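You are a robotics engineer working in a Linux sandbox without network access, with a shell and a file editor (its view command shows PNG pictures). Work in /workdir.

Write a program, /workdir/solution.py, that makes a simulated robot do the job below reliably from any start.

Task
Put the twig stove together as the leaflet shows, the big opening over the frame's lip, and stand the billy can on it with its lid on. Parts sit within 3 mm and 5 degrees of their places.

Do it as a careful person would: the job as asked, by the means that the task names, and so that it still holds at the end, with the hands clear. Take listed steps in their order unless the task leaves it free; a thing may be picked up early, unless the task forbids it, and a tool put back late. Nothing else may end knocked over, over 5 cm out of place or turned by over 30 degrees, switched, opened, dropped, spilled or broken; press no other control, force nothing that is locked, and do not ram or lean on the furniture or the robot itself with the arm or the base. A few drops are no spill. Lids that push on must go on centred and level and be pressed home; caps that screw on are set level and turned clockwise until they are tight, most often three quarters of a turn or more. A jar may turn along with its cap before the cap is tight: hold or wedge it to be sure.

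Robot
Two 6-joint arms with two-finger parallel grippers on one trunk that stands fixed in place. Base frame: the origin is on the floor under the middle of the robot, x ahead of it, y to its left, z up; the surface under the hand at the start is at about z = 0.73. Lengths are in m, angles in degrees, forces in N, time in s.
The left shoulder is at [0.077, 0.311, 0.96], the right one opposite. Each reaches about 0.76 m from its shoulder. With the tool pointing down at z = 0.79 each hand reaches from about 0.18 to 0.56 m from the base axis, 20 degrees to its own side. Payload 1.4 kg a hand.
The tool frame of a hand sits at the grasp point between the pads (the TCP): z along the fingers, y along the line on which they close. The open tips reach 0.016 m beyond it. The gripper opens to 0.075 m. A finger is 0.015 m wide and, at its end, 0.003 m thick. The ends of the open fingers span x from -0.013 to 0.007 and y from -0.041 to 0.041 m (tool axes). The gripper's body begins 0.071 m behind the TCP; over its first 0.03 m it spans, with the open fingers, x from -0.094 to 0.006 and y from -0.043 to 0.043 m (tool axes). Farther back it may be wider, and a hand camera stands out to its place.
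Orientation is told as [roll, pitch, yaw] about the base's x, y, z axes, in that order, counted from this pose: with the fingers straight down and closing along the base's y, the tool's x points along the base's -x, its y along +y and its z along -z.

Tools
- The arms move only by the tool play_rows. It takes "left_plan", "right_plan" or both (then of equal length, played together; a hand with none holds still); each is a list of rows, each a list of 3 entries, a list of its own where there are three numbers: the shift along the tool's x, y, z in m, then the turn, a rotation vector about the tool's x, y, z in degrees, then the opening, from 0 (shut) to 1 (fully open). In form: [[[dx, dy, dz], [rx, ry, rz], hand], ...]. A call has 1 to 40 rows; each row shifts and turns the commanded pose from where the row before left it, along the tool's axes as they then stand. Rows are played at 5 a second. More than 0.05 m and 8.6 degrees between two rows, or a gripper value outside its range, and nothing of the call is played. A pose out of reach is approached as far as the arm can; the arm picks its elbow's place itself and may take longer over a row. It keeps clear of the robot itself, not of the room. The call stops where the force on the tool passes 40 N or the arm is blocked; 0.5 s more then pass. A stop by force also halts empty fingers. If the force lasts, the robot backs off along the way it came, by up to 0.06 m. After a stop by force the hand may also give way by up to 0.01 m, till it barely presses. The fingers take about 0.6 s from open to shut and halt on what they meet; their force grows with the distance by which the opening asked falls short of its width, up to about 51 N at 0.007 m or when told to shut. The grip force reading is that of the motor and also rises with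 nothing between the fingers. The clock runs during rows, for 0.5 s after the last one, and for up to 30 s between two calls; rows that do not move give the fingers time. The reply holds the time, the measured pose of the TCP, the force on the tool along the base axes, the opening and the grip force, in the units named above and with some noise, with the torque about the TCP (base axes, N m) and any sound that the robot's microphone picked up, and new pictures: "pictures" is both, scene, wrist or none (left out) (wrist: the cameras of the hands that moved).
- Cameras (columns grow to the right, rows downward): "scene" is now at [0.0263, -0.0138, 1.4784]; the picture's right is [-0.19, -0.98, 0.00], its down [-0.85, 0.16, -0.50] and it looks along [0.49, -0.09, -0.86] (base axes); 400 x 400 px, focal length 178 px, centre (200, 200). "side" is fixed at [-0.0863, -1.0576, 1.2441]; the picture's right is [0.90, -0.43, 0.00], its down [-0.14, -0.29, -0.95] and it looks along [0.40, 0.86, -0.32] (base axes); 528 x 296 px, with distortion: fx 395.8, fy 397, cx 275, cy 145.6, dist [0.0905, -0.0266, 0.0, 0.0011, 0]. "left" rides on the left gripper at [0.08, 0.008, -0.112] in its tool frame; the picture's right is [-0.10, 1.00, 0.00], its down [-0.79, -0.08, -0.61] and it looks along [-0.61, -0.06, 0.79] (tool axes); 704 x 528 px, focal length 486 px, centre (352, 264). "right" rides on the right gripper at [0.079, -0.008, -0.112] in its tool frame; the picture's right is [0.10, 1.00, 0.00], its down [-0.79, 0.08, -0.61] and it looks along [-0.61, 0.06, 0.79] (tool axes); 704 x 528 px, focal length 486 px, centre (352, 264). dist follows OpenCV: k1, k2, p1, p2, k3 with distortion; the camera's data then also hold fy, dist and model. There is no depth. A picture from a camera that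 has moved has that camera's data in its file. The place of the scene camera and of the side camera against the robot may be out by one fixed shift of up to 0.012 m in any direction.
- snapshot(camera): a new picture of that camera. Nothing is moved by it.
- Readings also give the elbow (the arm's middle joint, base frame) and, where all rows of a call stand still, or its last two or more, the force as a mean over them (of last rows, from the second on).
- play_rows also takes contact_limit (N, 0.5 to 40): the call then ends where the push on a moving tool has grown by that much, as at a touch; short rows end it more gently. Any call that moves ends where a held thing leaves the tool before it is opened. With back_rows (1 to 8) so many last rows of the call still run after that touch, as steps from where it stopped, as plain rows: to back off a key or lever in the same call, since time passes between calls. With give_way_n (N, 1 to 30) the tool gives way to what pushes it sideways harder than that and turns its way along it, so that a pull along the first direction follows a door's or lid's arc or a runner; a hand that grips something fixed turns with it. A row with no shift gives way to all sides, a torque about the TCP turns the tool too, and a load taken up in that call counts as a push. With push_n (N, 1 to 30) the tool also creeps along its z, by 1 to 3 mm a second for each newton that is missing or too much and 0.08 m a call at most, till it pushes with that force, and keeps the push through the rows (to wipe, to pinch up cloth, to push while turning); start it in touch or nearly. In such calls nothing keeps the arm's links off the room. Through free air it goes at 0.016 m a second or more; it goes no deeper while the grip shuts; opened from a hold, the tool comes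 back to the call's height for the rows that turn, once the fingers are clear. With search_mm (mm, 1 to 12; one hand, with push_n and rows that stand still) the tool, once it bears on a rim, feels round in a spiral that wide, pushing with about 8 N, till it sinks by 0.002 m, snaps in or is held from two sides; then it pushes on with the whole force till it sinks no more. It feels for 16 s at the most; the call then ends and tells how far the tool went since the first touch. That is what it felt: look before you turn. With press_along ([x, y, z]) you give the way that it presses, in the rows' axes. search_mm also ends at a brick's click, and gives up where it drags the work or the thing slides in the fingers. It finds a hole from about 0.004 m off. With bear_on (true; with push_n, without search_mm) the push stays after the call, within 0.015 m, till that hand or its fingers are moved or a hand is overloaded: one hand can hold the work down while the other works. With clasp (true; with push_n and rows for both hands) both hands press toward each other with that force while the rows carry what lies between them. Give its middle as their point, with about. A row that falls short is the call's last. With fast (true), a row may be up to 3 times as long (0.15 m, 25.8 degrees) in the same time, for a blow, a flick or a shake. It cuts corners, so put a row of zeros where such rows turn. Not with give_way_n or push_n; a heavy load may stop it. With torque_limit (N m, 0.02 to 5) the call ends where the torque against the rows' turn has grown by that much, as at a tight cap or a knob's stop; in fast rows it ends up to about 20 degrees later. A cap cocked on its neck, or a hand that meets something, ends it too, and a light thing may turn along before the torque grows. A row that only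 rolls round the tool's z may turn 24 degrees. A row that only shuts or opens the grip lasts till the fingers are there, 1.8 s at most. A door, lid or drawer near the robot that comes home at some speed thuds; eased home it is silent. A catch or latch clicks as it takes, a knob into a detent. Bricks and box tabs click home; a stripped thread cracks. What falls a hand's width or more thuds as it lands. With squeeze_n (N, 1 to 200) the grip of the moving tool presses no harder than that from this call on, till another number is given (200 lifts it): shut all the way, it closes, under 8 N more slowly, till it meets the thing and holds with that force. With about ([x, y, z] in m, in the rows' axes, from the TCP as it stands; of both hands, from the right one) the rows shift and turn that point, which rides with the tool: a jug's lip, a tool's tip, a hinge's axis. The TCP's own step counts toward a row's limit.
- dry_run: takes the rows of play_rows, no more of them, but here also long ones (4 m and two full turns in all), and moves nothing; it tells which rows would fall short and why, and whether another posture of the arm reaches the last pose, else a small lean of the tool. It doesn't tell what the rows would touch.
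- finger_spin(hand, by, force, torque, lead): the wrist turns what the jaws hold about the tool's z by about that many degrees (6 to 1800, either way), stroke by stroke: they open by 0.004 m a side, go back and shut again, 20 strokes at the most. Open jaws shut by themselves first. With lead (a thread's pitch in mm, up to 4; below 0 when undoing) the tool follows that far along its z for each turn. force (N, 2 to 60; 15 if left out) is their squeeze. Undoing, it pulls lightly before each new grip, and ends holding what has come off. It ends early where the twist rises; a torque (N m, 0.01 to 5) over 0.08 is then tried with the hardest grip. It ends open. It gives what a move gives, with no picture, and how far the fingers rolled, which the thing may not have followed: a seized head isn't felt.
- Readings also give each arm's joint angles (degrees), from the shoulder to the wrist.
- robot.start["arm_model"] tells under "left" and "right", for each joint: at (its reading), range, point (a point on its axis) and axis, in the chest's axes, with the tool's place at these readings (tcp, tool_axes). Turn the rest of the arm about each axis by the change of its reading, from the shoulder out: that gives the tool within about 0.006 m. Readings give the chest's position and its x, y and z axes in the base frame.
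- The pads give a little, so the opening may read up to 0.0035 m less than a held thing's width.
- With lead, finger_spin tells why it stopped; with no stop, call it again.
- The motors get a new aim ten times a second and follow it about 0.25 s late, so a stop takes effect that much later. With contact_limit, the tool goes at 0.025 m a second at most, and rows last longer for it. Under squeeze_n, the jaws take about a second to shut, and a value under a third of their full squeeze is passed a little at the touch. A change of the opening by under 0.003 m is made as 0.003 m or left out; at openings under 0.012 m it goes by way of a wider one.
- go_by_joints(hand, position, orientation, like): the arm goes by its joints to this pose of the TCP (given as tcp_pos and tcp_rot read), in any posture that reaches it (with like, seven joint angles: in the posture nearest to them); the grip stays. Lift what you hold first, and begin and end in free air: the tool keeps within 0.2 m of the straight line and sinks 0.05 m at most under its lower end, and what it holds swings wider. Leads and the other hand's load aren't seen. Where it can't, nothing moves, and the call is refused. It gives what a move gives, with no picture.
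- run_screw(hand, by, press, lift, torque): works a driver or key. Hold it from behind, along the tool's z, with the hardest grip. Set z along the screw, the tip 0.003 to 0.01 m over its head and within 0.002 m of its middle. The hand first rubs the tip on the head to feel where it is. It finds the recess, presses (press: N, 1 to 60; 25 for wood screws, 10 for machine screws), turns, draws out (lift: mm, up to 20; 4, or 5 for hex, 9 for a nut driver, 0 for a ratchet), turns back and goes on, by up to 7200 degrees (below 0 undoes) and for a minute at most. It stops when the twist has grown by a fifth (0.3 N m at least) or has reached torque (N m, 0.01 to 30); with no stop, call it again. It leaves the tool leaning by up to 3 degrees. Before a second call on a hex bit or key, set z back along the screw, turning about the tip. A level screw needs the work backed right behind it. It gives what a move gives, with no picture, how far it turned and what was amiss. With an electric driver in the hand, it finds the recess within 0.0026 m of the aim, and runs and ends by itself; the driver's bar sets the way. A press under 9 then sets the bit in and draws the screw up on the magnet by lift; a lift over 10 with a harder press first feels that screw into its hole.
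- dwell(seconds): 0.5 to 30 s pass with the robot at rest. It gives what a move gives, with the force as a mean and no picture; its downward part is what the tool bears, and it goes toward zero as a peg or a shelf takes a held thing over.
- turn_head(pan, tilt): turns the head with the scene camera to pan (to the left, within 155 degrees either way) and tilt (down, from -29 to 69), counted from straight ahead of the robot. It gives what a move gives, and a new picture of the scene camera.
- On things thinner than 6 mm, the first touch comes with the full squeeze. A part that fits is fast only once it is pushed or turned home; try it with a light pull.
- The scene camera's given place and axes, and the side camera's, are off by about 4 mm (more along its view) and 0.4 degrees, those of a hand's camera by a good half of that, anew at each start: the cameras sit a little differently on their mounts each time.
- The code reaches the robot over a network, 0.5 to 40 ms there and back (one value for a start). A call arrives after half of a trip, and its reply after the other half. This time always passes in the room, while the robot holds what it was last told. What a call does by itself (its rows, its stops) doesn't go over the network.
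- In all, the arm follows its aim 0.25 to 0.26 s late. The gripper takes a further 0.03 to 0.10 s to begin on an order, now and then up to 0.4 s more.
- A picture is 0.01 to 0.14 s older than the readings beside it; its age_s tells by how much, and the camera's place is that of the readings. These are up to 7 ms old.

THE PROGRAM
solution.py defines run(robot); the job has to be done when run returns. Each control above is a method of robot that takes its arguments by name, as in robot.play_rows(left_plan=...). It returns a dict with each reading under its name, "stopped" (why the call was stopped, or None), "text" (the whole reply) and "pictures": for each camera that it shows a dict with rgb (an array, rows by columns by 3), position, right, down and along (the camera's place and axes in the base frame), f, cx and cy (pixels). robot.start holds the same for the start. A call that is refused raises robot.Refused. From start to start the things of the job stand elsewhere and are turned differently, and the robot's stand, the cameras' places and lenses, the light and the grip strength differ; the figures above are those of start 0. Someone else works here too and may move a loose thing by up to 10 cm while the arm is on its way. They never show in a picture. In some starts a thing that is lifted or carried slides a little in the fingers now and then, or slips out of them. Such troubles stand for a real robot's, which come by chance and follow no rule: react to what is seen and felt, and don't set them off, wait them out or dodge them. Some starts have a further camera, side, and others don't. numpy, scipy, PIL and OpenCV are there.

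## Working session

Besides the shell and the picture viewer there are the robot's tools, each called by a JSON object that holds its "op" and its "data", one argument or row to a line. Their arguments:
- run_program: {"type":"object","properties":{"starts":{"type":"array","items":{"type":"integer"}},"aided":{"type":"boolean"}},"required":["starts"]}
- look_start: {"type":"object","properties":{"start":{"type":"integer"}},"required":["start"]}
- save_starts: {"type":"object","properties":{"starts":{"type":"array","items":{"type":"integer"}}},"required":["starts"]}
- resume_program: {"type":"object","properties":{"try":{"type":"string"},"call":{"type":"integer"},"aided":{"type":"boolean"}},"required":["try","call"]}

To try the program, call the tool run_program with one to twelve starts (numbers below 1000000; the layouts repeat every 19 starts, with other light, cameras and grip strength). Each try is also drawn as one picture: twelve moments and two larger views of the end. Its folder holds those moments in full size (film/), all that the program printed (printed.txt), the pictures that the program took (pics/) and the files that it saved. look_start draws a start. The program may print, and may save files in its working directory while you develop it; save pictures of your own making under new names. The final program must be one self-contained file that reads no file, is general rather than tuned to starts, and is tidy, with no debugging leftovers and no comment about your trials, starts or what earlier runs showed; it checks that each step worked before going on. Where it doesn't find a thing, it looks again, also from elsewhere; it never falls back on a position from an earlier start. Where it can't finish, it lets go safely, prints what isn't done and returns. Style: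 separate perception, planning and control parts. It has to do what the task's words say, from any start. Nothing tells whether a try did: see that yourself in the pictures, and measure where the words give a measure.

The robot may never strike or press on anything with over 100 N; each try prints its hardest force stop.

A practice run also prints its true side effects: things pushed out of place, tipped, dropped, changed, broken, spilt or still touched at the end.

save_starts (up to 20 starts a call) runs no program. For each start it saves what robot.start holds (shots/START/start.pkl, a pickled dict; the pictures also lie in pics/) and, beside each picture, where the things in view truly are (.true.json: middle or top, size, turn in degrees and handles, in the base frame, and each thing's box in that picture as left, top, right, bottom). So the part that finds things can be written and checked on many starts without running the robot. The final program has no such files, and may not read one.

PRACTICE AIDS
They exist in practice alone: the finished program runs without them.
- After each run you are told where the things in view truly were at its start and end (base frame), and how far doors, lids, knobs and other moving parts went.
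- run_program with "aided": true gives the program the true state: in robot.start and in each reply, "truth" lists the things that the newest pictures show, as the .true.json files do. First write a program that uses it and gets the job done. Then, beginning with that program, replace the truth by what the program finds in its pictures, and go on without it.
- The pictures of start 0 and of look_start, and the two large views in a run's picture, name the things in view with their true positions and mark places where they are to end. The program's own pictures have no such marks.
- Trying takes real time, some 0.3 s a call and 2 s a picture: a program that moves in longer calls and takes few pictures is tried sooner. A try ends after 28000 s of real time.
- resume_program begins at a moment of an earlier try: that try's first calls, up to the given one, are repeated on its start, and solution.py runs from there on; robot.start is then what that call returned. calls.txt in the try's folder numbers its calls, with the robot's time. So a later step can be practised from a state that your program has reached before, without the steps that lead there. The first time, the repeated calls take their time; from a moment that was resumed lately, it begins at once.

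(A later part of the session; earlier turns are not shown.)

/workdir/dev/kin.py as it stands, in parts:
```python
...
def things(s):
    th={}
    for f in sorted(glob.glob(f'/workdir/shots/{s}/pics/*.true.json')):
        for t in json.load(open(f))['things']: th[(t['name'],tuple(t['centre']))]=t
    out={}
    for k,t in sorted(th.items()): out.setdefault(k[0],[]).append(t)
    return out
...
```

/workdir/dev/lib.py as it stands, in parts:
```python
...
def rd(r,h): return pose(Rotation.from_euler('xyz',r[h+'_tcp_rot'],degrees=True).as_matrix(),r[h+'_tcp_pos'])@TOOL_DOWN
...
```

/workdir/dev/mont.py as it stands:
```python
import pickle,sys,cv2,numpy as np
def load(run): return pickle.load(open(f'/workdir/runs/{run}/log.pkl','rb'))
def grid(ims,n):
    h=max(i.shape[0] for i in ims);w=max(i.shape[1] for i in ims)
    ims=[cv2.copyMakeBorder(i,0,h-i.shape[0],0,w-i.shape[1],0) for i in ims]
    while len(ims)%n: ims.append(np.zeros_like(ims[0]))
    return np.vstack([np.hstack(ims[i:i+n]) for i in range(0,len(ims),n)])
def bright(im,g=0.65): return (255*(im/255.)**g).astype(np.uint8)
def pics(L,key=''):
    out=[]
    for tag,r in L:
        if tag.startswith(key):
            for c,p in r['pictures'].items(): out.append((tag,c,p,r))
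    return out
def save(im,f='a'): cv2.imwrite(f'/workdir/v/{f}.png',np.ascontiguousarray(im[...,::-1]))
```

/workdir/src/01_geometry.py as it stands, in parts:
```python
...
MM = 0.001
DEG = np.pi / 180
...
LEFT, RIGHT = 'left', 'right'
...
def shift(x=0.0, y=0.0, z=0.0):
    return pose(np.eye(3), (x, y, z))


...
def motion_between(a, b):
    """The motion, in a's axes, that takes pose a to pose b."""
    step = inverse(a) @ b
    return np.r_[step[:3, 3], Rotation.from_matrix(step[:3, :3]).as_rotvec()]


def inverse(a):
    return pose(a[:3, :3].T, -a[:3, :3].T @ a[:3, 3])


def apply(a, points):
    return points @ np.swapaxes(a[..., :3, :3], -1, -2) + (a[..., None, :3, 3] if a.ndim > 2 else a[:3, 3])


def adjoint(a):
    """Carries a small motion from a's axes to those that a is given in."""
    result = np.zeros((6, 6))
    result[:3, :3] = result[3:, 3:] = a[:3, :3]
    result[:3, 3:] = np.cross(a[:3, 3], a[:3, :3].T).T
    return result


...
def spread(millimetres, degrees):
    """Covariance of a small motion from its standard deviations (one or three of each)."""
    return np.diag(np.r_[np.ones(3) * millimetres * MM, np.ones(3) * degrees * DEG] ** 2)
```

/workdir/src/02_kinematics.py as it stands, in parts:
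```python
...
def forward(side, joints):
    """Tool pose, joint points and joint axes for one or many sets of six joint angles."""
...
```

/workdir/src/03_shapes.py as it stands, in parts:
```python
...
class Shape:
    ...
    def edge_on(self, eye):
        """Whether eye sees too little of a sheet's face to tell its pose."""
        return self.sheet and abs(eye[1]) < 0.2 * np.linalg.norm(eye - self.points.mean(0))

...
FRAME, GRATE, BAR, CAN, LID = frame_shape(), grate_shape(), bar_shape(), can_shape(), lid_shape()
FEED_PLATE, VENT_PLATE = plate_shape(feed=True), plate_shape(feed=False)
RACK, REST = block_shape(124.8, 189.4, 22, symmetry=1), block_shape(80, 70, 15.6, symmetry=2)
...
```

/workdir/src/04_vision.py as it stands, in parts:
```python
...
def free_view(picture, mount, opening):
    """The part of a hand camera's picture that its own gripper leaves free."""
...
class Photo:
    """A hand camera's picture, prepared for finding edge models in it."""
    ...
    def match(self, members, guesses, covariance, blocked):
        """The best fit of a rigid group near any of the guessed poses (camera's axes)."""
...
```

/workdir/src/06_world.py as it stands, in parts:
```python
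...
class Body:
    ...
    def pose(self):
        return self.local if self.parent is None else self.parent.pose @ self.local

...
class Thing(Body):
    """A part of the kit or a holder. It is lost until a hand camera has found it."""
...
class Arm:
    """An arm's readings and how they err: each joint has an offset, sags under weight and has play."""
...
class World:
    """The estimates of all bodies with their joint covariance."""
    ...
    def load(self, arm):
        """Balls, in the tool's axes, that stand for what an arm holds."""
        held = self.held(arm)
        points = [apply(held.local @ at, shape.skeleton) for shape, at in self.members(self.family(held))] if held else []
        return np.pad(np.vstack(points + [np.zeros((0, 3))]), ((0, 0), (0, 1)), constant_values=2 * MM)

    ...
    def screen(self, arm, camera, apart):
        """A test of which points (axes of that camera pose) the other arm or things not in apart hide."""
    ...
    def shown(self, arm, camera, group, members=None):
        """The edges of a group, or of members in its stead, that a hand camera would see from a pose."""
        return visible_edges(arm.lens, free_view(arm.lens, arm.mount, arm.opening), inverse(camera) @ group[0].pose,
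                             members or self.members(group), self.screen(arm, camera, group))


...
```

View /workdir/v/a.png

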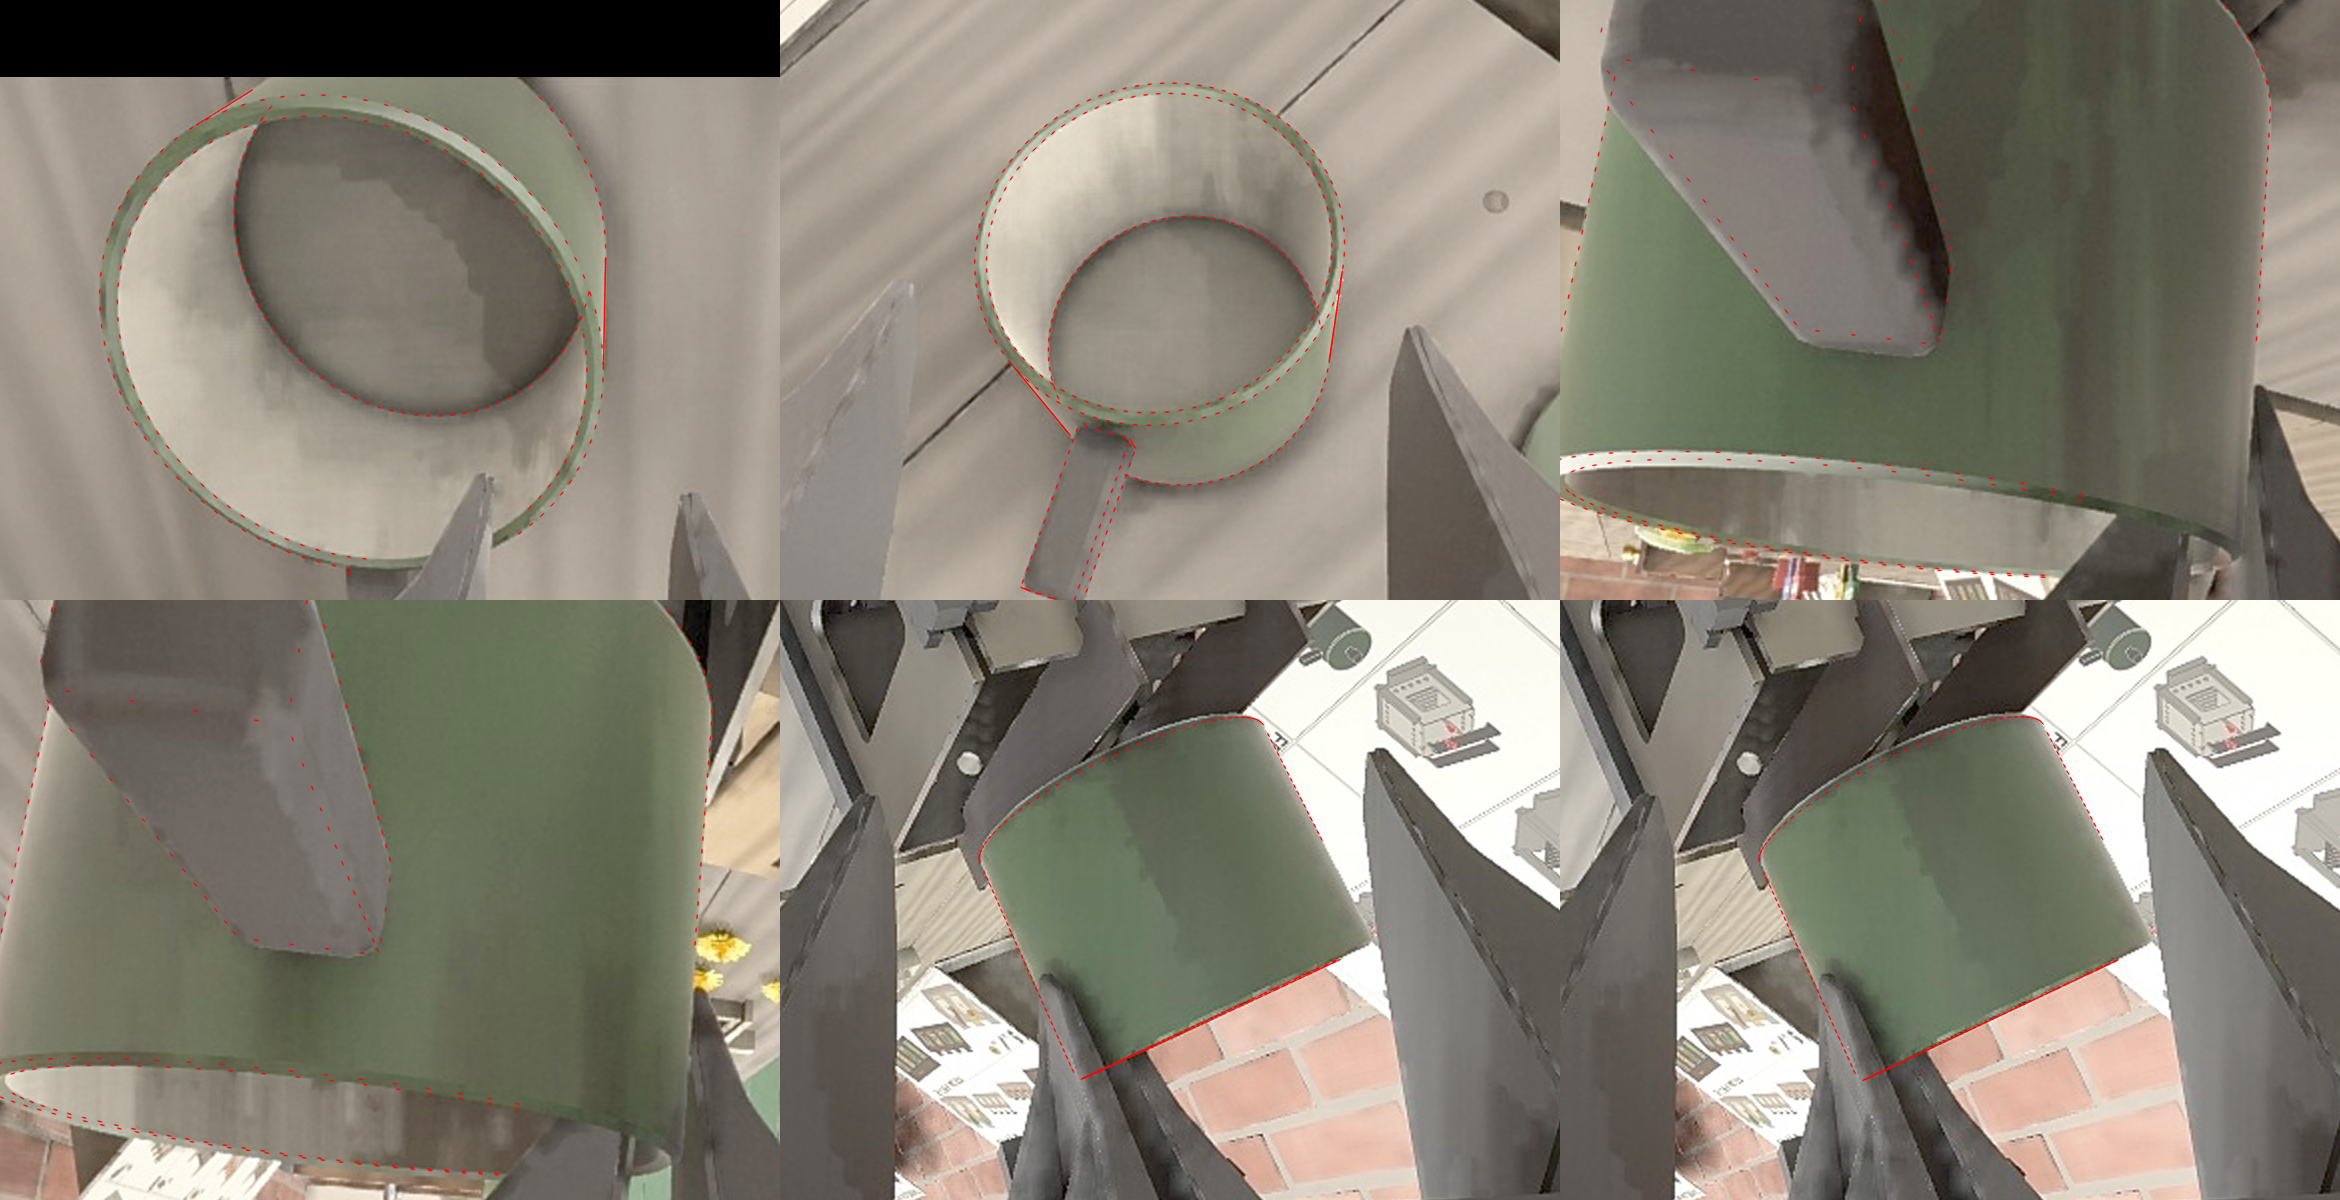

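```bash
cd /workdir/dev; cat > rb.py <<'E'
from lib import *
SH={'frame':FRAME,'lid':LID,'billy can':CAN,'plate holder':RACK,'bar rest':REST,'grate':GRATE,'feed plate':FEED_PLATE,'vent plate':VENT_PLATE,'pot bar':BAR}
NAMES={'frame':'stove frame','grate':'fire grate','lid':'billy lid'}
CEN={'frame':(0,-18,50),'billy can':(20.5,0,34),'grate':(0,0,18.8),'lid':(0,0,15),'pot bar':(0,0,9),'plate holder':(0,0,11),'bar rest':(0,0,7.8)}
def cen(t): return np.array(CEN.get(t.name,(0,0,50)))*MM
ST=pickle.load(open('/workdir/shots/0/start.pkl','rb'))
def rebuild(r):
    pic={**r['pic'],'rgb':cv2.imdecode(r['pic']['rgb'],1)}
    arms=[Arm(h,rd(ST,h),ST['pictures'][h]) for h in(LEFT,RIGHT)];T=[]
    for nm,p,lost in r['poses']:
        t=Thing(nm,SH[nm],None);t.local=p;t.lost=lost;T.append(t)
    W=World(arms,T)
    for k,(a,q,tool) in enumerate(zip(arms,r['joints'],r['tools'])):
        a.joints=q;a.pose=forward(a.side,q).tool;a.tool.local=inverse(a.pose)@tool;a.opening=r.get('openings',[.1,.1])[k]
    arm=arms[r['side']==RIGHT];arm.opening=r['opening'];arm.mount=r['mount'];arm.lens=pic;arm.camera.local=inverse(arm.tool.pose)@r['cam']
    return W,arm,Photo(pic,free_view(pic,arm.mount,arm.opening))
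def true_of(r,t):
    c=[x for x in r['truth'] or [] if x['name']==NAMES.get(t.name,t.name)]
    return min(c,key=lambda x:np.linalg.norm(x['centre']-apply(t.pose,cen(t)))) if c else None
E
cat > f1.py <<'E'
from rb import *
np.set_printoptions(precision=1,floatmode='fixed',sign=' ')
L,M=mont.load(sys.argv[1]);out=[]
for r in L:
    if 'n' not in r or r['n']<12 or r['n']%int(sys.argv[2])!=int(sys.argv[3]): continue
    W,arm,ph=rebuild(r);fr=W.things[0];cam=arm.camera.pose
    near=[t for t in W.things[1:] if np.linalg.norm((t.pose-fr.pose)[:2,3])<.07]
    key=[f.split(':')[0] for f in r['fits'] if f.split(':')[0] in('grate','plate','bar','can')]
    if not near or not key: continue
    part=min([t for t in near if t.name.endswith(key[0])] or near,key=lambda t:min(np.linalg.norm(apply(t.pose,cen(t)+(0,0,.03))-x[:3,3]) for x in r['tools']))
    if part.shape.edge_on((inverse(part.pose)@cam)[:3,3]) or len(W.shown(arm,cam,[fr]).points)<200: continue
    res=[]
    for t in (fr,part):
        f=ph.match([(t.shape,np.eye(4))],[inverse(cam)@t.pose],spread(2.5,2),W.screen(arm,cam,[t]));res.append(f)
    if min(f.count for f in res)<35: continue
    tf,tp=true_of(r,fr),true_of(r,part)
    if not tf or not tp: continue
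    P=[cam@f.pose for f in res];v=apply(P[1],cen(part))-apply(P[0],cen(fr));e=(v-(np.array(tp['centre'])-tf['centre']))/MM
    ef=(apply(part.pose,cen(part))-apply(fr.pose,cen(fr))-(np.array(tp['centre'])-tf['centre']))/MM
    C=np.linalg.inv(res[1].information+np.linalg.inv(spread(30,20)));A=adjoint(shift(*-cen(part)));sd=np.sqrt(np.linalg.eigvalsh((A@C@A.T)[:3,:3]))/MM
    print(r['n'],part.name[-5:],'%.2f n%d'%(res[1].share,res[1].count),'dist %.0f'%(np.linalg.norm(res[1].pose[:3,3])/MM),'err cam',cam[:3,:3].T@e,'filter',cam[:3,:3].T@ef,'sd',sd,'rot',motion_between(part.pose,P[1])[3:]/DEG,flush=True)
E
(OMP_NUM_THREADS=1 python3 f1.py 015_start8 2 0 > /tmp/a0 &  OMP_NUM_THREADS=1 python3 f1.py 015_start8 2 1 > /tmp/a1; wait); sort -n /tmp/a0 /tmp/a1
```

```text
15 grate 0.88 n789 dist 281 err cam [ 1.1 -0.1  0.2] filter [ 1.2  0.3  0.1] sd [ 0.1  0.2  1.0] rot [ 0.2  0.1 -0.0]
17 grate 0.89 n786 dist 278 err cam [ 0.5  0.0  0.1] filter [ 0.4  0.1  0.2] sd [ 0.1  0.2  0.9] rot [ 0.1  0.2  0.1]
19 grate 0.87 n735 dist 292 err cam [ 0.1  0.1 -0.3] filter [ 0.0  0.0  0.3] sd [ 0.1  0.2  1.3] rot [-0.1  0.0 -0.1]
20 grate 0.96 n687 dist 170 err cam [ 0.2  0.5 -0.5] filter [ 0.1  0.5 -0.5] sd [ 0.0  0.1  0.2] rot [ 0.0 -0.0 -0.0]
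21 grate 0.80 n588 dist 330 err cam [ 0.3  0.1 -0.3] filter [ 0.4  0.2 -0.2] sd [ 0.1  0.2  1.1] rot [-0.2  0.1 -0.0]
22 grate 0.95 n708 dist 191 err cam [ 0.1 -0.1 -0.0] filter [ 0.2  0.0 -0.0] sd [ 0.0  0.1  0.3] rot [-0.0  0.0  0.0]
23 grate 0.79 n633 dist 330 err cam [ 0.2 -0.0 -0.1] filter [ 0.1 -0.1  0.1] sd [ 0.1  0.2  1.1] rot [-0.1  0.0 -0.1]
27 plate 0.91 n139 dist 236 err cam [ 0.3 -0.4 -1.0] filter [ 0.3 -0.4 -0.8] sd [ 0.1  0.1  0.4] rot [-0.2 -0.1 -0.0]
28 plate 0.89 n134 dist 254 err cam [ 0.3 -0.1 -0.5] filter [ 0.3 -0.1 -0.4] sd [ 0.1  0.2  0.5] rot [-0.1  0.0 -0.2]
29 plate 0.88 n134 dist 255 err cam [-0.2 -0.4  0.1] filter [-0.2 -0.4  0.0] sd [ 0.1  0.1  0.5] rot [-0.0 -0.0  0.0]
31 plate 0.85 n132 dist 270 err cam [ 0.3  0.1 -0.2] filter [ 0.4  0.1 -0.7] sd [ 0.1  0.1  0.7] rot [ 0.0 -0.0  0.1]
33 plate 0.91 n80 dist 303 err cam [-0.3 -0.8 -0.9] filter [ 0.5 -0.3 -0.1] sd [ 0.1  0.2  1.4] rot [ 2.2 -0.0 -0.1]
35 plate 0.87 n80 dist 302 err cam [-0.3 -0.8 -0.9] filter [ 0.4  0.1 -0.4] sd [ 0.1  0.2  1.5] rot [ 2.3 -0.3  0.1]
37 plate 0.83 n81 dist 304 err cam [ 0.6 -0.5  0.2] filter [ 0.4 -0.3 -0.2] sd [ 0.1  0.2  1.4] rot [ 0.1 -0.3  0.3]
38 plate 0.93 n159 dist 286 err cam [ 0.2 -0.8  0.9] filter [ 0.2 -0.1  1.7] sd [ 0.1  0.1  0.6] rot [ 0.2  0.1 -0.0]
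39 plate 0.86 n158 dist 289 err cam [ 0.0  0.1 -1.0] filter [ 0.1  0.4  0.4] sd [ 0.1  0.1  0.6] rot [ 0.0  0.0 -0.2]
41 plate 0.87 n149 dist 303 err cam [-0.9 -0.1  0.6] filter [-0.8  0.3  0.2] sd [ 0.1  0.1  0.9] rot [ 0.0  0.1  0.0]
43 plate 0.87 n56 dist 331 err cam [-0.1 -0.9  1.1] filter [-0.1  0.0  0.1] sd [  0.2   1.7  10.2] rot [ 1.0  1.2  0.4]
45 plate 0.95 n103 dist 329 err cam [ 0.9 -0.8 -0.3] filter [ 0.5  0.2 -0.3] sd [ 0.1  0.2  3.9] rot [-0.0 -0.0 -0.0]
50 plate 0.82 n177 dist 278 err cam [ 0.4  0.4 -0.6] filter [ 0.3  0.5 -0.6] sd [ 0.1  0.1  0.6] rot [ 0.0  0.0 -0.0]
52 plate 0.89 n174 dist 294 err cam [ 1.1  0.1 -0.2] filter [ 1.0  0.1  0.0] sd [ 0.1  0.1  0.7] rot [-0.1  0.1  0.0]
54 plate 0.92 n145 dist 313 err cam [ 0.3  0.5 -1.1] filter [ 0.1  0.5 -0.7] sd [ 0.1  0.1  1.0] rot [-0.1  0.0  0.0]
56 plate 0.81 n65 dist 359 err cam [ 0.5 -0.7 -2.3] filter [ 0.6 -0.4 -0.8] sd [ 0.2  1.2  6.0] rot [-0.5  0.6 -0.6]
58 plate 0.86 n87 dist 361 err cam [ 0.6 -2.2 -1.0] filter [ 0.5 -1.1 -1.1] sd [ 0.2  0.3  4.8] rot [-1.5 -0.3  0.1]
63 plate 0.83 n140 dist 265 err cam [-0.3  0.8 -0.2] filter [-0.2  0.8 -0.5] sd [ 0.1  0.1  0.4] rot [-0.1  0.1 -0.0]
65 plate 0.80 n184 dist 282 err cam [-0.3  0.5 -0.8] filter [-0.1  0.2 -0.1] sd [ 0.1  0.1  0.6] rot [-0.1 -0.0  0.2]
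67 plate 0.78 n163 dist 300 err cam [-0.1  0.7 -0.3] filter [-0.2  0.6 -0.5] sd [ 0.1  0.1  0.8] rot [-0.0 -0.0  0.1]
69 plate 0.75 n88 dist 345 err cam [ 0.7  0.5 -2.2] filter [ 0.2  0.4 -0.9] sd [ 0.1  0.3  3.1] rot [-0.2  0.2 -0.2]
71 plate 0.87 n103 dist 345 err cam [ 0.5  0.3 -2.0] filter [ 1.5 -0.0 -1.9] sd [ 0.1  0.3  3.2] rot [-1.1 -0.3  0.3]
76 plate 0.88 n166 dist 293 err cam [-0.9  0.8 -1.7] filter [-0.7  0.7 -1.7] sd [ 0.1  0.1  0.6] rot [-0.1  0.0  0.0]
78 plate 0.84 n180 dist 308 err cam [-1.3  0.5 -1.8] filter [-1.1  0.4 -2.0] sd [ 0.1  0.1  0.6] rot [-0.1 -0.0  0.0]
80 plate 0.92 n179 dist 307 err cam [-1.2  0.2 -1.1] filter [-1.1  0.2 -0.8] sd [ 0.1  0.1  0.6] rot [-0.1 -0.0  0.0]
82 plate 0.88 n155 dist 328 err cam [-0.7  0.7 -0.7] filter [-0.7  0.7 -0.9] sd [ 0.1  0.1  0.8] rot [ 0.0  0.0  0.0]
84 plate 0.84 n101 dist 379 err cam [ 0.3  0.6 -1.9] filter [-0.1  0.5 -1.5] sd [ 0.1  0.4  2.5] rot [-0.0  0.1 -0.1]
86 plate 0.90 n113 dist 379 err cam [-0.3  0.3 -2.9] filter [ 0.7  0.1 -2.7] sd [ 0.1  0.4  2.3] rot [-1.2 -0.3  0.3]
91 plate 0.90 n174 dist 293 err cam [ 0.1  0.5 -0.5] filter [ 0.2  0.5 -0.7] sd [ 0.1  0.1  0.6] rot [ 0.1  0.0 -0.0]
93 plate 0.87 n184 dist 303 err cam [-0.4  0.1 -0.8] filter [-0.4  0.2 -1.1] sd [ 0.1  0.1  0.7] rot [ 0.0  0.0 -0.1]
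95 plate 0.82 n159 dist 316 err cam [-0.1  0.7 -1.3] filter [-0.1  0.5 -1.0] sd [ 0.1  0.1  0.9] rot [-0.1  0.0  0.0]
97 plate 0.74 n83 dist 355 err cam [ 0.2 -0.1 -1.4] filter [-0.4 -0.4 -1.2] sd [ 0.1  0.2  5.0] rot [ 0.1 -0.3  0.4]
99 plate 0.74 n100 dist 355 err cam [ 0.1 -0.3 -1.4] filter [ 0.0 -0.3 -1.1] sd [ 0.1  0.2  5.0] rot [-0.0 -0.0  0.0]
104 plate 0.85 n157 dist 293 err cam [-0.7 -0.6 -0.0] filter [-0.9 -0.5 -0.5] sd [ 0.1  0.1  0.6] rot [ 0.0  0.0 -0.0]
106 plate 0.89 n158 dist 300 err cam [-0.4 -0.4 -0.8] filter [-0.5 -0.3 -1.3] sd [ 0.1  0.1  0.7] rot [-0.1 -0.1  0.0]
108 plate 0.79 n126 dist 315 err cam [ 0.4  0.5  0.2] filter [ 0.3  0.7 -0.3] sd [ 0.1  0.2  1.4] rot [-0.1 -0.0  0.1]
110 plate 0.86 n79 dist 350 err cam [-0.1 -0.0 -1.1] filter [-0.4  0.3 -0.0] sd [ 0.1  0.4  6.1] rot [ 0.2 -0.6  0.8]
112 plate 0.70 n99 dist 349 err cam [-2.3  0.6 -2.7] filter [-0.5  0.4 -0.8] sd [ 0.1  0.3  5.6] rot [ 0.1 -1.8  0.7]
117 t bar 0.94 n136 dist 274 err cam [-0.2 -1.1  2.8] filter [-0.0 -0.7  1.1] sd [ 0.1  0.1  1.5] rot [ 0.7 -0.0  0.2]
119 t bar 0.78 n156 dist 283 err cam [-0.6 -0.6  0.6] filter [-0.5 -0.4  0.1] sd [ 0.1  0.1  2.1] rot [-0.1 -0.0  0.0]
121 t bar 0.89 n157 dist 282 err cam [-0.5 -0.4 -0.1] filter [-0.6 -0.4 -0.3] sd [ 0.1  0.1  2.0] rot [ 0.6  0.0 -0.0]
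123 t bar 0.76 n133 dist 289 err cam [-0.1 -0.5  0.3] filter [-0.2 -0.6  0.2] sd [ 0.1  0.1  2.4] rot [ 0.4 -0.1  0.1]
125 t bar 0.85 n152 dist 289 err cam [-0.2 -1.0 -0.5] filter [-0.3 -0.9 -0.6] sd [ 0.1  0.1  2.5] rot [ 0.5 -0.0  0.0]
130 t bar 0.90 n153 dist 312 err cam [-0.1 -0.4  0.3] filter [-0.1 -0.3  0.1] sd [ 0.1  0.1  2.1] rot [-0.3  0.0 -0.0]
132 t bar 0.87 n150 dist 315 err cam [-0.7 -0.2  0.2] filter [-0.7 -0.1  0.6] sd [ 0.1  0.2  2.6] rot [ 0.3  0.1  0.0]
134 t bar 0.82 n126 dist 323 err cam [-0.2  0.1 -0.4] filter [ 0.0  0.1 -0.6] sd [ 0.1  0.2  3.5] rot [ 0.2 -0.1 -0.0]
136 t bar 0.81 n148 dist 322 err cam [ 0.0  0.2 -0.1] filter [ 0.3  0.1  0.0] sd [ 0.1  0.2  3.5] rot [-0.0 -0.0 -0.0]
143 y can 0.84 n107 dist 271 err cam [-1.0  1.5 -3.7] filter [-1.1  0.8 -3.2] sd [ 0.2  0.5  7.2] rot [ 0.6 -1.2 -0.0]
145 y can 0.84 n168 dist 274 err cam [ 0.4  0.1 -3.9] filter [ 0.7  0.2 -4.5] sd [ 0.1  0.4  7.2] rot [ 0.4  0.2  0.0]
147 y can 0.85 n168 dist 274 err cam [ 0.3  0.1 -4.0] filter [ 0.4  0.4 -3.8] sd [ 0.1  0.4  7.2] rot [ 0.0  0.0  0.0]
```

```bash
cd /workdir; ls; wc -l src/*; cat build.sh; ls dev runs
```

```text
__pycache__
build.sh
dev
pics
runs
shots
solution.py
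src
src_v1
start0
tab.py
v
  117 src/01_geometry.py
  114 src/02_kinematics.py
  194 src/03_shapes.py
  180 src/04_vision.py
   55 src/05_survey.py
  294 src/06_world.py
  420 src/07_plan.py
  172 src/08_control.py
  347 src/09_job.py
 1893 total
#!/bin/sh
cd /workdir; cat src/0*.py > solution.py; [ "$1" = final ] || cat dev/hook.py >> solution.py; python3 -c "import ast;ast.parse(open('solution.py').read())"
dev:
base0.py
c1.py
e1.py
e2.py
e3.py
e4.py
e5.py
e6.py
e7.py
ed.py
f1.py
fake.py
hook.py
kin.py
kin0.py
kin_inc.py
lay.py
lib.py
look_inc.py
m1.py
mods.py
mont.py
pt.py
rb.py
show.py
t1.py
t2.py
t3.py
t4.py
t5.py
t6.py
t7.py
t8.py
u0.py
u1.py
u2.py
u3.py
u4.py
u5.py
u6.py
u7.py
vis0.py
w1.py
w2.py
w3.py
w4.py
w5.py
w6.py
w7.py
w8.py
x1.py

runs:
002_start1
003_start0
004_start14
005_start14
006_start14
007_start14
008_start9
009_start19
009_start20
009_start21
009_start22
009_start23
009_start24
009_start25
009_start26
009_start27
009_start28
010_start29
010_start31
010_start32
010_start34
010_start35
010_start36
011_start8
012_start8
013_start8
014_start8
015_start8
```

```bash
cd /workdir; cat src/01* src/02* src/03*
```

```text
"""Put the twig stove together and stand the billy can on it, lid on.

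Perception  fits edge models of the parts to the hand cameras' pictures and keeps one Kalman filter
            over the places of all things and over the errors of both arms.
Planning    picks the building site, the grips, the views and collision-free paths.
Control     plays paths on the soft arms and trims them by their readings.
The job     takes the leaflet's steps in order and checks each one.

Poses are 4x4 matrices in metres. A small motion is a 6-vector: shift, then rotation vector.
"""
import copy
import functools
import itertools
from collections import Counter, namedtuple

import cv2
import numpy as np
from scipy.sparse.csgraph import dijkstra
from scipy.spatial import ConvexHull
from scipy.spatial.distance import cdist
from scipy.spatial.transform import Rotation

MM = 0.001
DEG = np.pi / 180
BENCH_Z = 0.73
LEFT, RIGHT = 'left', 'right'


class Failure(Exception):
    """A step that did not work."""


# ======================================================================================================
# Geometry
# ======================================================================================================

def pose(rotation, position):
    result = np.eye(4)
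    result[:3, :3], result[:3, 3] = rotation, position
    return result


def shift(x=0.0, y=0.0, z=0.0):
    return pose(np.eye(3), (x, y, z))


def turn(axis, degrees):
    return twist(np.eye(6)[3 + 'xyz'.index(axis)] * degrees * DEG)


def twist(motion):
    """The pose of a small motion, or the poses of many."""
    motion = np.asarray(motion, float)
    result = np.zeros(motion.shape[:-1] + (4, 4))
    result[..., :3, :3] = Rotation.from_rotvec(motion[..., 3:]).as_matrix()
    result[..., :3, 3], result[..., 3, 3] = motion[..., :3], 1
    return result


def motion_between(a, b):
    """The motion, in a's axes, that takes pose a to pose b."""
    step = inverse(a) @ b
    return np.r_[step[:3, 3], Rotation.from_matrix(step[:3, :3]).as_rotvec()]


def inverse(a):
    return pose(a[:3, :3].T, -a[:3, :3].T @ a[:3, 3])


def apply(a, points):
    return points @ np.swapaxes(a[..., :3, :3], -1, -2) + (a[..., None, :3, 3] if a.ndim > 2 else a[:3, 3])


def adjoint(a):
    """Carries a small motion from a's axes to those that a is given in."""
    result = np.zeros((6, 6))
    result[:3, :3] = result[3:, 3:] = a[:3, :3]
    result[:3, 3:] = np.cross(a[:3, 3], a[:3, :3].T).T
    return result


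def line(a, b, count):
    """Poses from a (left out) straight to b."""
    return a @ twist(np.linspace(0, 1, count + 1)[1:, None] * motion_between(a, b))


def gap(a, b):
    """How far apart two poses are, a turn counted by what it does 6 cm from the middle."""
    motion = motion_between(a, b)
    return np.hypot(np.linalg.norm(motion[:3]), 0.06 * np.linalg.norm(motion[3:]))


def raised(a, height):
    return shift(z=height) @ a


def on_bench(x, y, yaw):
    return shift(x, y, BENCH_Z) @ turn('z', yaw)


def yaw_of(a):
    return np.arctan2(a[1, 0], a[0, 0]) / DEG


def upright(a):
    """The pose on the bench that is nearest to a."""
    return on_bench(*a[:2, 3], yaw_of(a))


def tilt_of(a):
    return np.arccos(np.clip(a[2, 2], -1, 1)) / DEG


def spread(millimetres, degrees):
    """Covariance of a small motion from its standard deviations (one or three of each)."""
    return np.diag(np.r_[np.ones(3) * millimetres * MM, np.ones(3) * degrees * DEG] ** 2)


# ======================================================================================================
# The arms' kinematics and shape
# ======================================================================================================

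TOOL_DOWN = np.diag([-1.0, 1.0, -1.0, 1.0])
SHOULDER = {LEFT: np.array([0.06, 0.3, 0.96]), RIGHT: np.array([0.06, -0.3, 0.96])}
SHOULDER_LINK, UPPER_ARM, WRIST_LINK = 0.02, 0.264, 0.074
FOREARM, FOREARM_BEND = np.hypot(0.245, 0.06), np.arctan2(0.06, 0.245)
WRIST_TO_TCP = np.array([0.044, 0.0, 0.1663])
JOINT_LOW = np.array([-100, -40, 21, -88, -86, -118]) * DEG
JOINT_HIGH = np.array([100, 118, 165, 88, 86, 118]) * DEG
FULL_OPENING = 0.075
PAD_MIDDLE = 0.007                                   # ahead of the TCP

Chain = namedtuple('Chain', 'tool points axes')


def _rotations(axis, angles):
    i, j = (axis + 1) % 3, (axis + 2) % 3
    result = np.zeros(np.shape(angles) + (3, 3))
    result[..., axis, axis] = 1
    result[..., i, i] = result[..., j, j] = np.cos(angles)
    result[..., j, i], result[..., i, j] = np.sin(angles), -np.sin(angles)
    return result


def _turned(x, y, angle):
    cos, sin = np.cos(angle), np.sin(angle)
    return cos * x - sin * y, sin * x + cos * y


def _span(elbow):
    return np.sqrt(UPPER_ARM ** 2 + FOREARM ** 2 + 2 * UPPER_ARM * FOREARM * np.cos(elbow - FOREARM_BEND))


def forward(side, joints):
    """Tool pose, joint points and joint axes for one or many sets of six joint angles."""
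    swing, shoulder, elbow, pitch, bend, roll = np.moveaxis(joints, -1, 0)
    base = _rotations(2, swing)
    upper = base @ _rotations(1, shoulder)
    fore = base @ _rotations(1, shoulder + elbow - FOREARM_BEND)
    link = base @ _rotations(1, shoulder + elbow + pitch - np.pi)
    wrist = link @ _rotations(0, bend)
    points = [SHOULDER[side] + 0 * base[..., 0]]
    for step in (SHOULDER_LINK * base[..., 0], UPPER_ARM * upper[..., 2], FOREARM * fore[..., 2],
                 -WRIST_LINK * link[..., 2], 0):
        points.append(points[-1] + step)
    tool = np.zeros(np.shape(swing) + (4, 4))
    tool[..., :3, :3] = wrist @ _rotations(2, roll) @ TOOL_DOWN[:3, :3]
    tool[..., :3, 3], tool[..., 3, 3] = points[-1] + tool[..., :3, :3] @ WRIST_TO_TCP, 1
    axes = [base[..., 2], base[..., 1], base[..., 1], base[..., 1], link[..., 0], wrist[..., 2]]
    return Chain(tool, np.stack(points, -2), np.stack(axes, -2))


def backward(side, tool, offset=0.0):
    """Joint angles for one or many tool poses, and their slack (below 0: out of reach).

    The slack is the least of the degrees left to the limits of joints that read offset too low, and of
    the stretch left in the arm, counted in steps of 1.5 mm.
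    """
    wrist = tool[..., :3, 3] - tool[..., :3, :3] @ WRIST_TO_TCP - SHOULDER[side]
    swing = np.arctan2(wrist[..., 1], wrist[..., 0])
    (xx, xy), (zx, zy) = (_turned(tool[..., 0, k], tool[..., 1, k], -swing) for k in (0, 2))
    bend, lean = np.arcsin(np.clip(zy, -1, 1)), np.arctan2(-zx, -tool[..., 2, 2])
    xz, xx = _turned(tool[..., 2, 0], xx, -lean)
    roll = np.arctan2(-_turned(xy, xz, -bend)[0], -xx)
    out = np.hypot(wrist[..., 0], wrist[..., 1]) - SHOULDER_LINK + WRIST_LINK * np.sin(lean)
    up = wrist[..., 2] + WRIST_LINK * np.cos(lean)
    span = np.hypot(out, up)
    fold = np.arccos(np.clip((span ** 2 - UPPER_ARM ** 2 - FOREARM ** 2) / (2 * UPPER_ARM * FOREARM), -1, 1))
    shoulder = np.arctan2(out, up) - np.arctan2(FOREARM * np.sin(fold), UPPER_ARM + FOREARM * np.cos(fold))
    elbow = fold + FOREARM_BEND
    joints = np.stack([swing, shoulder, elbow, lean - shoulder - elbow + np.pi, bend, roll], -1)
    read = joints - offset
    slack = np.minimum(read - JOINT_LOW, JOINT_HIGH - read).min(-1) / DEG
    stretch = _span(JOINT_LOW[2]) - _span(read[..., 2]) - np.maximum(span - UPPER_ARM - FOREARM, 0)
    return joints, np.minimum(slack, stretch / (1.5 * MM))


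def jacobian(side, joints):
    """The tool's small motion, in base axes about the base's origin, for each joint's turn."""
    chain = forward(side, joints)
    return np.hstack([np.cross(chain.points, chain.axes), chain.axes]).T


def gravity_levers(side, joints):
    """The lever with which the arm's own weight turns each joint."""
    chain = forward(side, joints)
    hand = apply(chain.tool, np.array([[-0.04, 0.0, -0.12]]))
    forearm = chain.points[..., 2:4, :].mean(-2, keepdims=True)
    middles = hand + np.array([0, 0.4, 0.4, 0, 0, 0])[:, None] * (forearm - hand)
    return (np.cross(middles - chain.points, (0, 0, -1)) * chain.axes).sum(-1)


FINGER_BALLS = np.array([(0, 2, 12, 4), (-1, 3, 3, 6), (-3, 4, -8, 8), (-4, 5, -20, 10), (-3, 7, -35, 11),
                         (-20, 6, -33, 10), (-4, 9, -53, 13), (-28, 9, -51, 13), (-54, 8, -56, 12),
                         (-80, 8, -62, 12)]) * MM
HAND_BALLS = np.array([(x, y, -77, 19) for x in (-8, -44, -80) for y in (-30, 0, 30)]
                      + [(-44, 0, z, 35) for z in (-105, -135, -166, -190)]
                      + [(88, 0, -123, 31), (50, 0, -123, 14), (10, 0, -123, 14)]) * MM


def arm_balls(side, joints, opening, load=()):
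    """Centres and radii of balls that stand for an arm in one or many postures; load is in tool axes."""
    chain = forward(side, joints)
    finger = FINGER_BALLS + (0, opening * FULL_OPENING / 2, 0, 0)
    hand = np.vstack([finger, finger * (1, -1, 1, 1), HAND_BALLS, np.reshape(load, (-1, 4))])
    elbow, wrist, centre = (chain.points[..., k, :] for k in (2, 3, 4))
    links = [elbow + (wrist - elbow) * t for t in (0, 0.25, 0.5, 0.75, 1)]
    links.append(centre + 0.056 * chain.axes[..., 4, :])
    centres = np.concatenate([apply(chain.tool, hand[:, :3]), np.stack(links, -2)], -2)
    return centres, np.r_[hand[:, 3], 0.06, 0.05, 0.045, 0.045, 0.042, 0.04]


# ======================================================================================================
# The kit: shapes (in mm here, in m once built) and the places that the leaflet shows
# ======================================================================================================

Mark = namedtuple('Mark', 'shape turns rest')


class Shape:
    """A thing's edges for the cameras, and its bulk for sight lines and clearance."""

    def __init__(self, symmetry=1, sheet=False):
        self.symmetry, self.sheet, self.mark = symmetry, sheet, None
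        self.points, self.directions = np.zeros((0, 3)), np.zeros((0, 3))
        self.boxes, self.rounds = np.zeros((0, 3, 2)), []

    def edges(self, corners, closed=False):
        corners = np.array(list(corners) + list(corners[:1]) * closed, float) * MM
        for a, b in zip(corners, corners[1:]):
            length = np.linalg.norm(b - a)
            count = max(1, round(length / (3 * MM)))
            self.points = np.vstack([self.points, a + (b - a) * (np.arange(count)[:, None] + 0.5) / count])
            self.directions = np.vstack([self.directions, np.tile((b - a) / length, (count, 1))])

    def circle(self, centre, radius, axes=(0, 1)):
        angles = np.linspace(0, 2 * np.pi, max(12, round(2 * radius)), endpoint=False)[:, None]
        u, v = np.eye(3)[list(axes)]
        outward, along = np.cos(angles) * u + np.sin(angles) * v, np.cos(angles) * v - np.sin(angles) * u
        self.points = np.vstack([self.points, (centre + radius * outward) * MM])
        self.directions = np.vstack([self.directions, along])

    def bulk(self, x, y, z):
        self.boxes = np.vstack([self.boxes, np.sort([[x, y, z]]) * MM])

    def box(self, x, y, z):
        self.bulk(x, y, z)
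        plan = [(x[0], y[0]), (x[1], y[0]), (x[1], y[1]), (x[0], y[1])]
        for height in z:
            self.edges([(*corner, height) for corner in plan], closed=True)
        for corner in plan:
            self.edges([(*corner, height) for height in z])

    def cylinder(self, radius, z, hollow=False):
        self.rounds.append((radius * MM, z[0] * MM, z[1] * MM, hollow))
        for height in z:
            self.circle((0, 0, height), radius)

    def marked_box(self, x, y, z, turns):
        """Adds the one box that tells which of so many turns an otherwise regular thing has."""
        self.mark = Mark(Shape(), turns, copy.copy(self))
        self.mark.shape.box(x, y, z)
        self.box(x, y, z)

    def outline(self, eye):
        """Edge points and their directions, with the flanks of round parts as seen from eye."""
        points, directions = [self.points], [self.directions]
        for radius, low, high, _ in self.rounds:
            heights = np.arange(low + 3 * MM, high - 2 * MM, 2 * MM)[:, None]
            half = np.arccos(radius / max(np.hypot(*eye[:2]), radius))
            for angle in np.arctan2(eye[1], eye[0]) + np.array([-half, half]):
                points.append(radius * np.array([np.cos(angle), np.sin(angle), 0]) + heights * (0, 0, 1))
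                directions.append(0 * heights + (0, 0, 1))
        return np.vstack(points), np.vstack(directions)

    def edge_on(self, eye):
        """Whether eye sees too little of a sheet's face to tell its pose."""
        return self.sheet and abs(eye[1]) < 0.2 * np.linalg.norm(eye - self.points.mean(0))

    def hides(self, eye, points):
        """Which points the shape hides from eye."""
        rays = eye - points
        rays[abs(rays) < 1e-9] = 1e-9
        inside = 0.1 * MM
        low = (self.boxes[:, :, 0] + inside - points[:, None]) / rays[:, None]
        high = (self.boxes[:, :, 1] - inside - points[:, None]) / rays[:, None]
        enter, leave = np.minimum(low, high).max(2), np.maximum(low, high).min(2)
        hidden = ((enter < leave) & (leave > 0) & (enter < 1)).any(1)
        for radius, bottom, top, hollow in self.rounds:
            square = (rays[:, :2] ** 2).sum(1)
            middle = -(rays[:, :2] * points[:, :2]).sum(1) / square
            reach = middle ** 2 - ((points[:, :2] ** 2).sum(1) - (radius - inside) ** 2) / square
            walls = middle + np.sqrt(np.maximum(reach, 0)) * [[-1], [1]]
            ends = np.sort(([[bottom + inside], [top - inside]] - points[:, 2]) / rays[:, 2], 0)
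            if hollow:
                met = ((walls > np.maximum(ends[0], 0)) & (walls < np.minimum(ends[1], 1))).any(0)
            else:
                met = np.maximum(np.maximum(walls[0], ends[0]), 0) < np.minimum(np.minimum(walls[1], ends[1]), 1)
            hidden |= met & (reach > 0)
        return hidden

    def distance(self, points):
        """Distance of points from the bulk, below 0 inside it."""
        beyond = [np.maximum(box[:, 0] - points, points - box[:, 1]) for box in self.boxes]
        for radius, bottom, top, hollow in self.rounds:
            outside = np.hypot(points[..., 0], points[..., 1]) - radius
            beyond.append(np.stack([np.maximum(outside, -outside - 3 * MM) if hollow else outside,
                                    np.maximum(bottom - points[..., 2], points[..., 2] - top)], -1))
        return np.min([np.linalg.norm(np.maximum(b, 0), axis=-1) + np.minimum(b.max(-1), 0) for b in beyond], 0)

    def skeleton(self):
        """Edge points that lie about 16 mm apart."""
        cells = np.round(self.points / (16 * MM))
        outer_first = np.argsort(-np.linalg.norm(self.points - self.points.mean(0), axis=1))
        return self.points[outer_first[np.unique(cells[outer_first], axis=0, return_index=True)[1]]]


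def frame_shape():
    shape = Shape()
    shape.box((-62, 62), (-62, 62), (8, 12))
    for a, b in itertools.product((-1, 1), repeat=2):
        shape.bulk((45 * a, 59 * a), (45 * b, 59 * b), (12, 99))
        for x, y in ((59, 59), (59, 45), (45, 59), (45, 45), (45, 50.6), (45, 53.4), (50.6, 45), (53.4, 45)):
            shape.edges([(a * x, b * y, 14), (a * x, b * y, 96)])
        for z in (12, 100):
            shape.edges([(45 * a, 59 * b, z), (59 * a, 59 * b, z), (59 * a, 45 * b, z)])
    shape.marked_box((-39, 39), (-98, -95), (8, 19.5), turns=4)
    shape.bulk((-39, 39), (-98, -62), (8, 10))
    for x, z in itertools.product((-39, 39), (8, 10)):
        shape.edges([(x, -95, z), (x, -62, z)])
    return shape


def grate_shape():
    shape = Shape(symmetry=2)
    for y in range(-39, 40, 13):
        shape.box((-49, 49), (y - 4, y + 4), (15, 17.5))
    for x in (-41.5, 41.5):
        shape.box((x - 1.5, x + 1.5), (-49, 49), (0, 15))
    shape.box((-3.1, 3.1), (-13, 13), (17.5, 37.6))
    return shape


def plate_shape(feed):
    shape = Shape(symmetry=2, sheet=True)
    notch = ((-4, 100), (-1.7, 97.5), (-1.7, 92), (1.7, 92), (1.7, 97.5), (4, 100))
    top = [] if feed else [(middle + x, z) for middle in (-24, 24) for x, z in notch]
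    for y in (-1, 1):
        shape.edges([(x, y, z) for x, z in [(-49.5, 0), (-49.5, 100), *top, (49.5, 100), (49.5, 0)]], closed=True)
    if feed:
        for z in (30, 74):
            shape.edges([(-25, 0, z), (25, 0, z)])
        for x in (-30, 30):
            shape.edges([(x, 0, 35), (x, 0, 69)])
    for x, z in itertools.product(range(-32, 33, 16), (10,) if feed else (10, 78)):
        shape.circle((x, 0, z), 3.7, axes=(0, 2))
    shape.bulk((-49.5, 49.5), (-1, 1), (0, 100))
    return shape


def bar_shape():
    shape = Shape(symmetry=2, sheet=True)
    half = [(55, 0), (58, -6), (64, -6), (64, 24)]
    for y in (-1, 1):
        shape.edges([(x, y, z) for x, z in half + [(-x, z) for x, z in half[::-1]]], closed=True)
    shape.bulk((-64, 64), (-1, 1), (0, 24))
    return shape


def can_shape():
    shape = Shape()
    shape.cylinder(44, (2, 68), hollow=True)
    for z in (3, 68):
        shape.circle((0, 0, z), 41.1)
    shape.marked_box((44, 84.8), (-6.5, 6.5), (46.5, 55.8), turns=24)
    return shape


def lid_shape():
    shape = Shape(symmetry=0)
    shape.cylinder(45, (5, 8))
    shape.cylinder(9.9, (16.4, 30))
    return shape


def block_shape(width, depth, height, symmetry):
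    shape = Shape(symmetry)
    shape.box((-width / 2, width / 2), (-depth / 2, depth / 2), (0, height))
    return shape


FRAME, GRATE, BAR, CAN, LID = frame_shape(), grate_shape(), bar_shape(), can_shape(), lid_shape()
FEED_PLATE, VENT_PLATE = plate_shape(feed=True), plate_shape(feed=False)
RACK, REST = block_shape(124.8, 189.4, 22, symmetry=1), block_shape(80, 70, 15.6, symmetry=2)

RACK_SLOTS = [shift(0, y * MM, 6 * MM) @ turn('x', 2.4) for y in (-75, -25, 25, 75)]
REST_SLOTS = [shift(0, y * MM, 7.6 * MM) for y in (-21, 21)]

GRATE_SEAT = shift(z=12 * MM)
FEED_SEAT, *VENT_SEATS = (turn('z', angle) @ shift(0, -52 * MM, 12 * MM) for angle in (0, 90, 180, 270))
BAR_SEATS = [shift(0, y * MM, 104 * MM) for y in (-24, 24)]
CAN_SEAT = shift(z=128 * MM)
LID_SEAT = shift(z=63 * MM)
```

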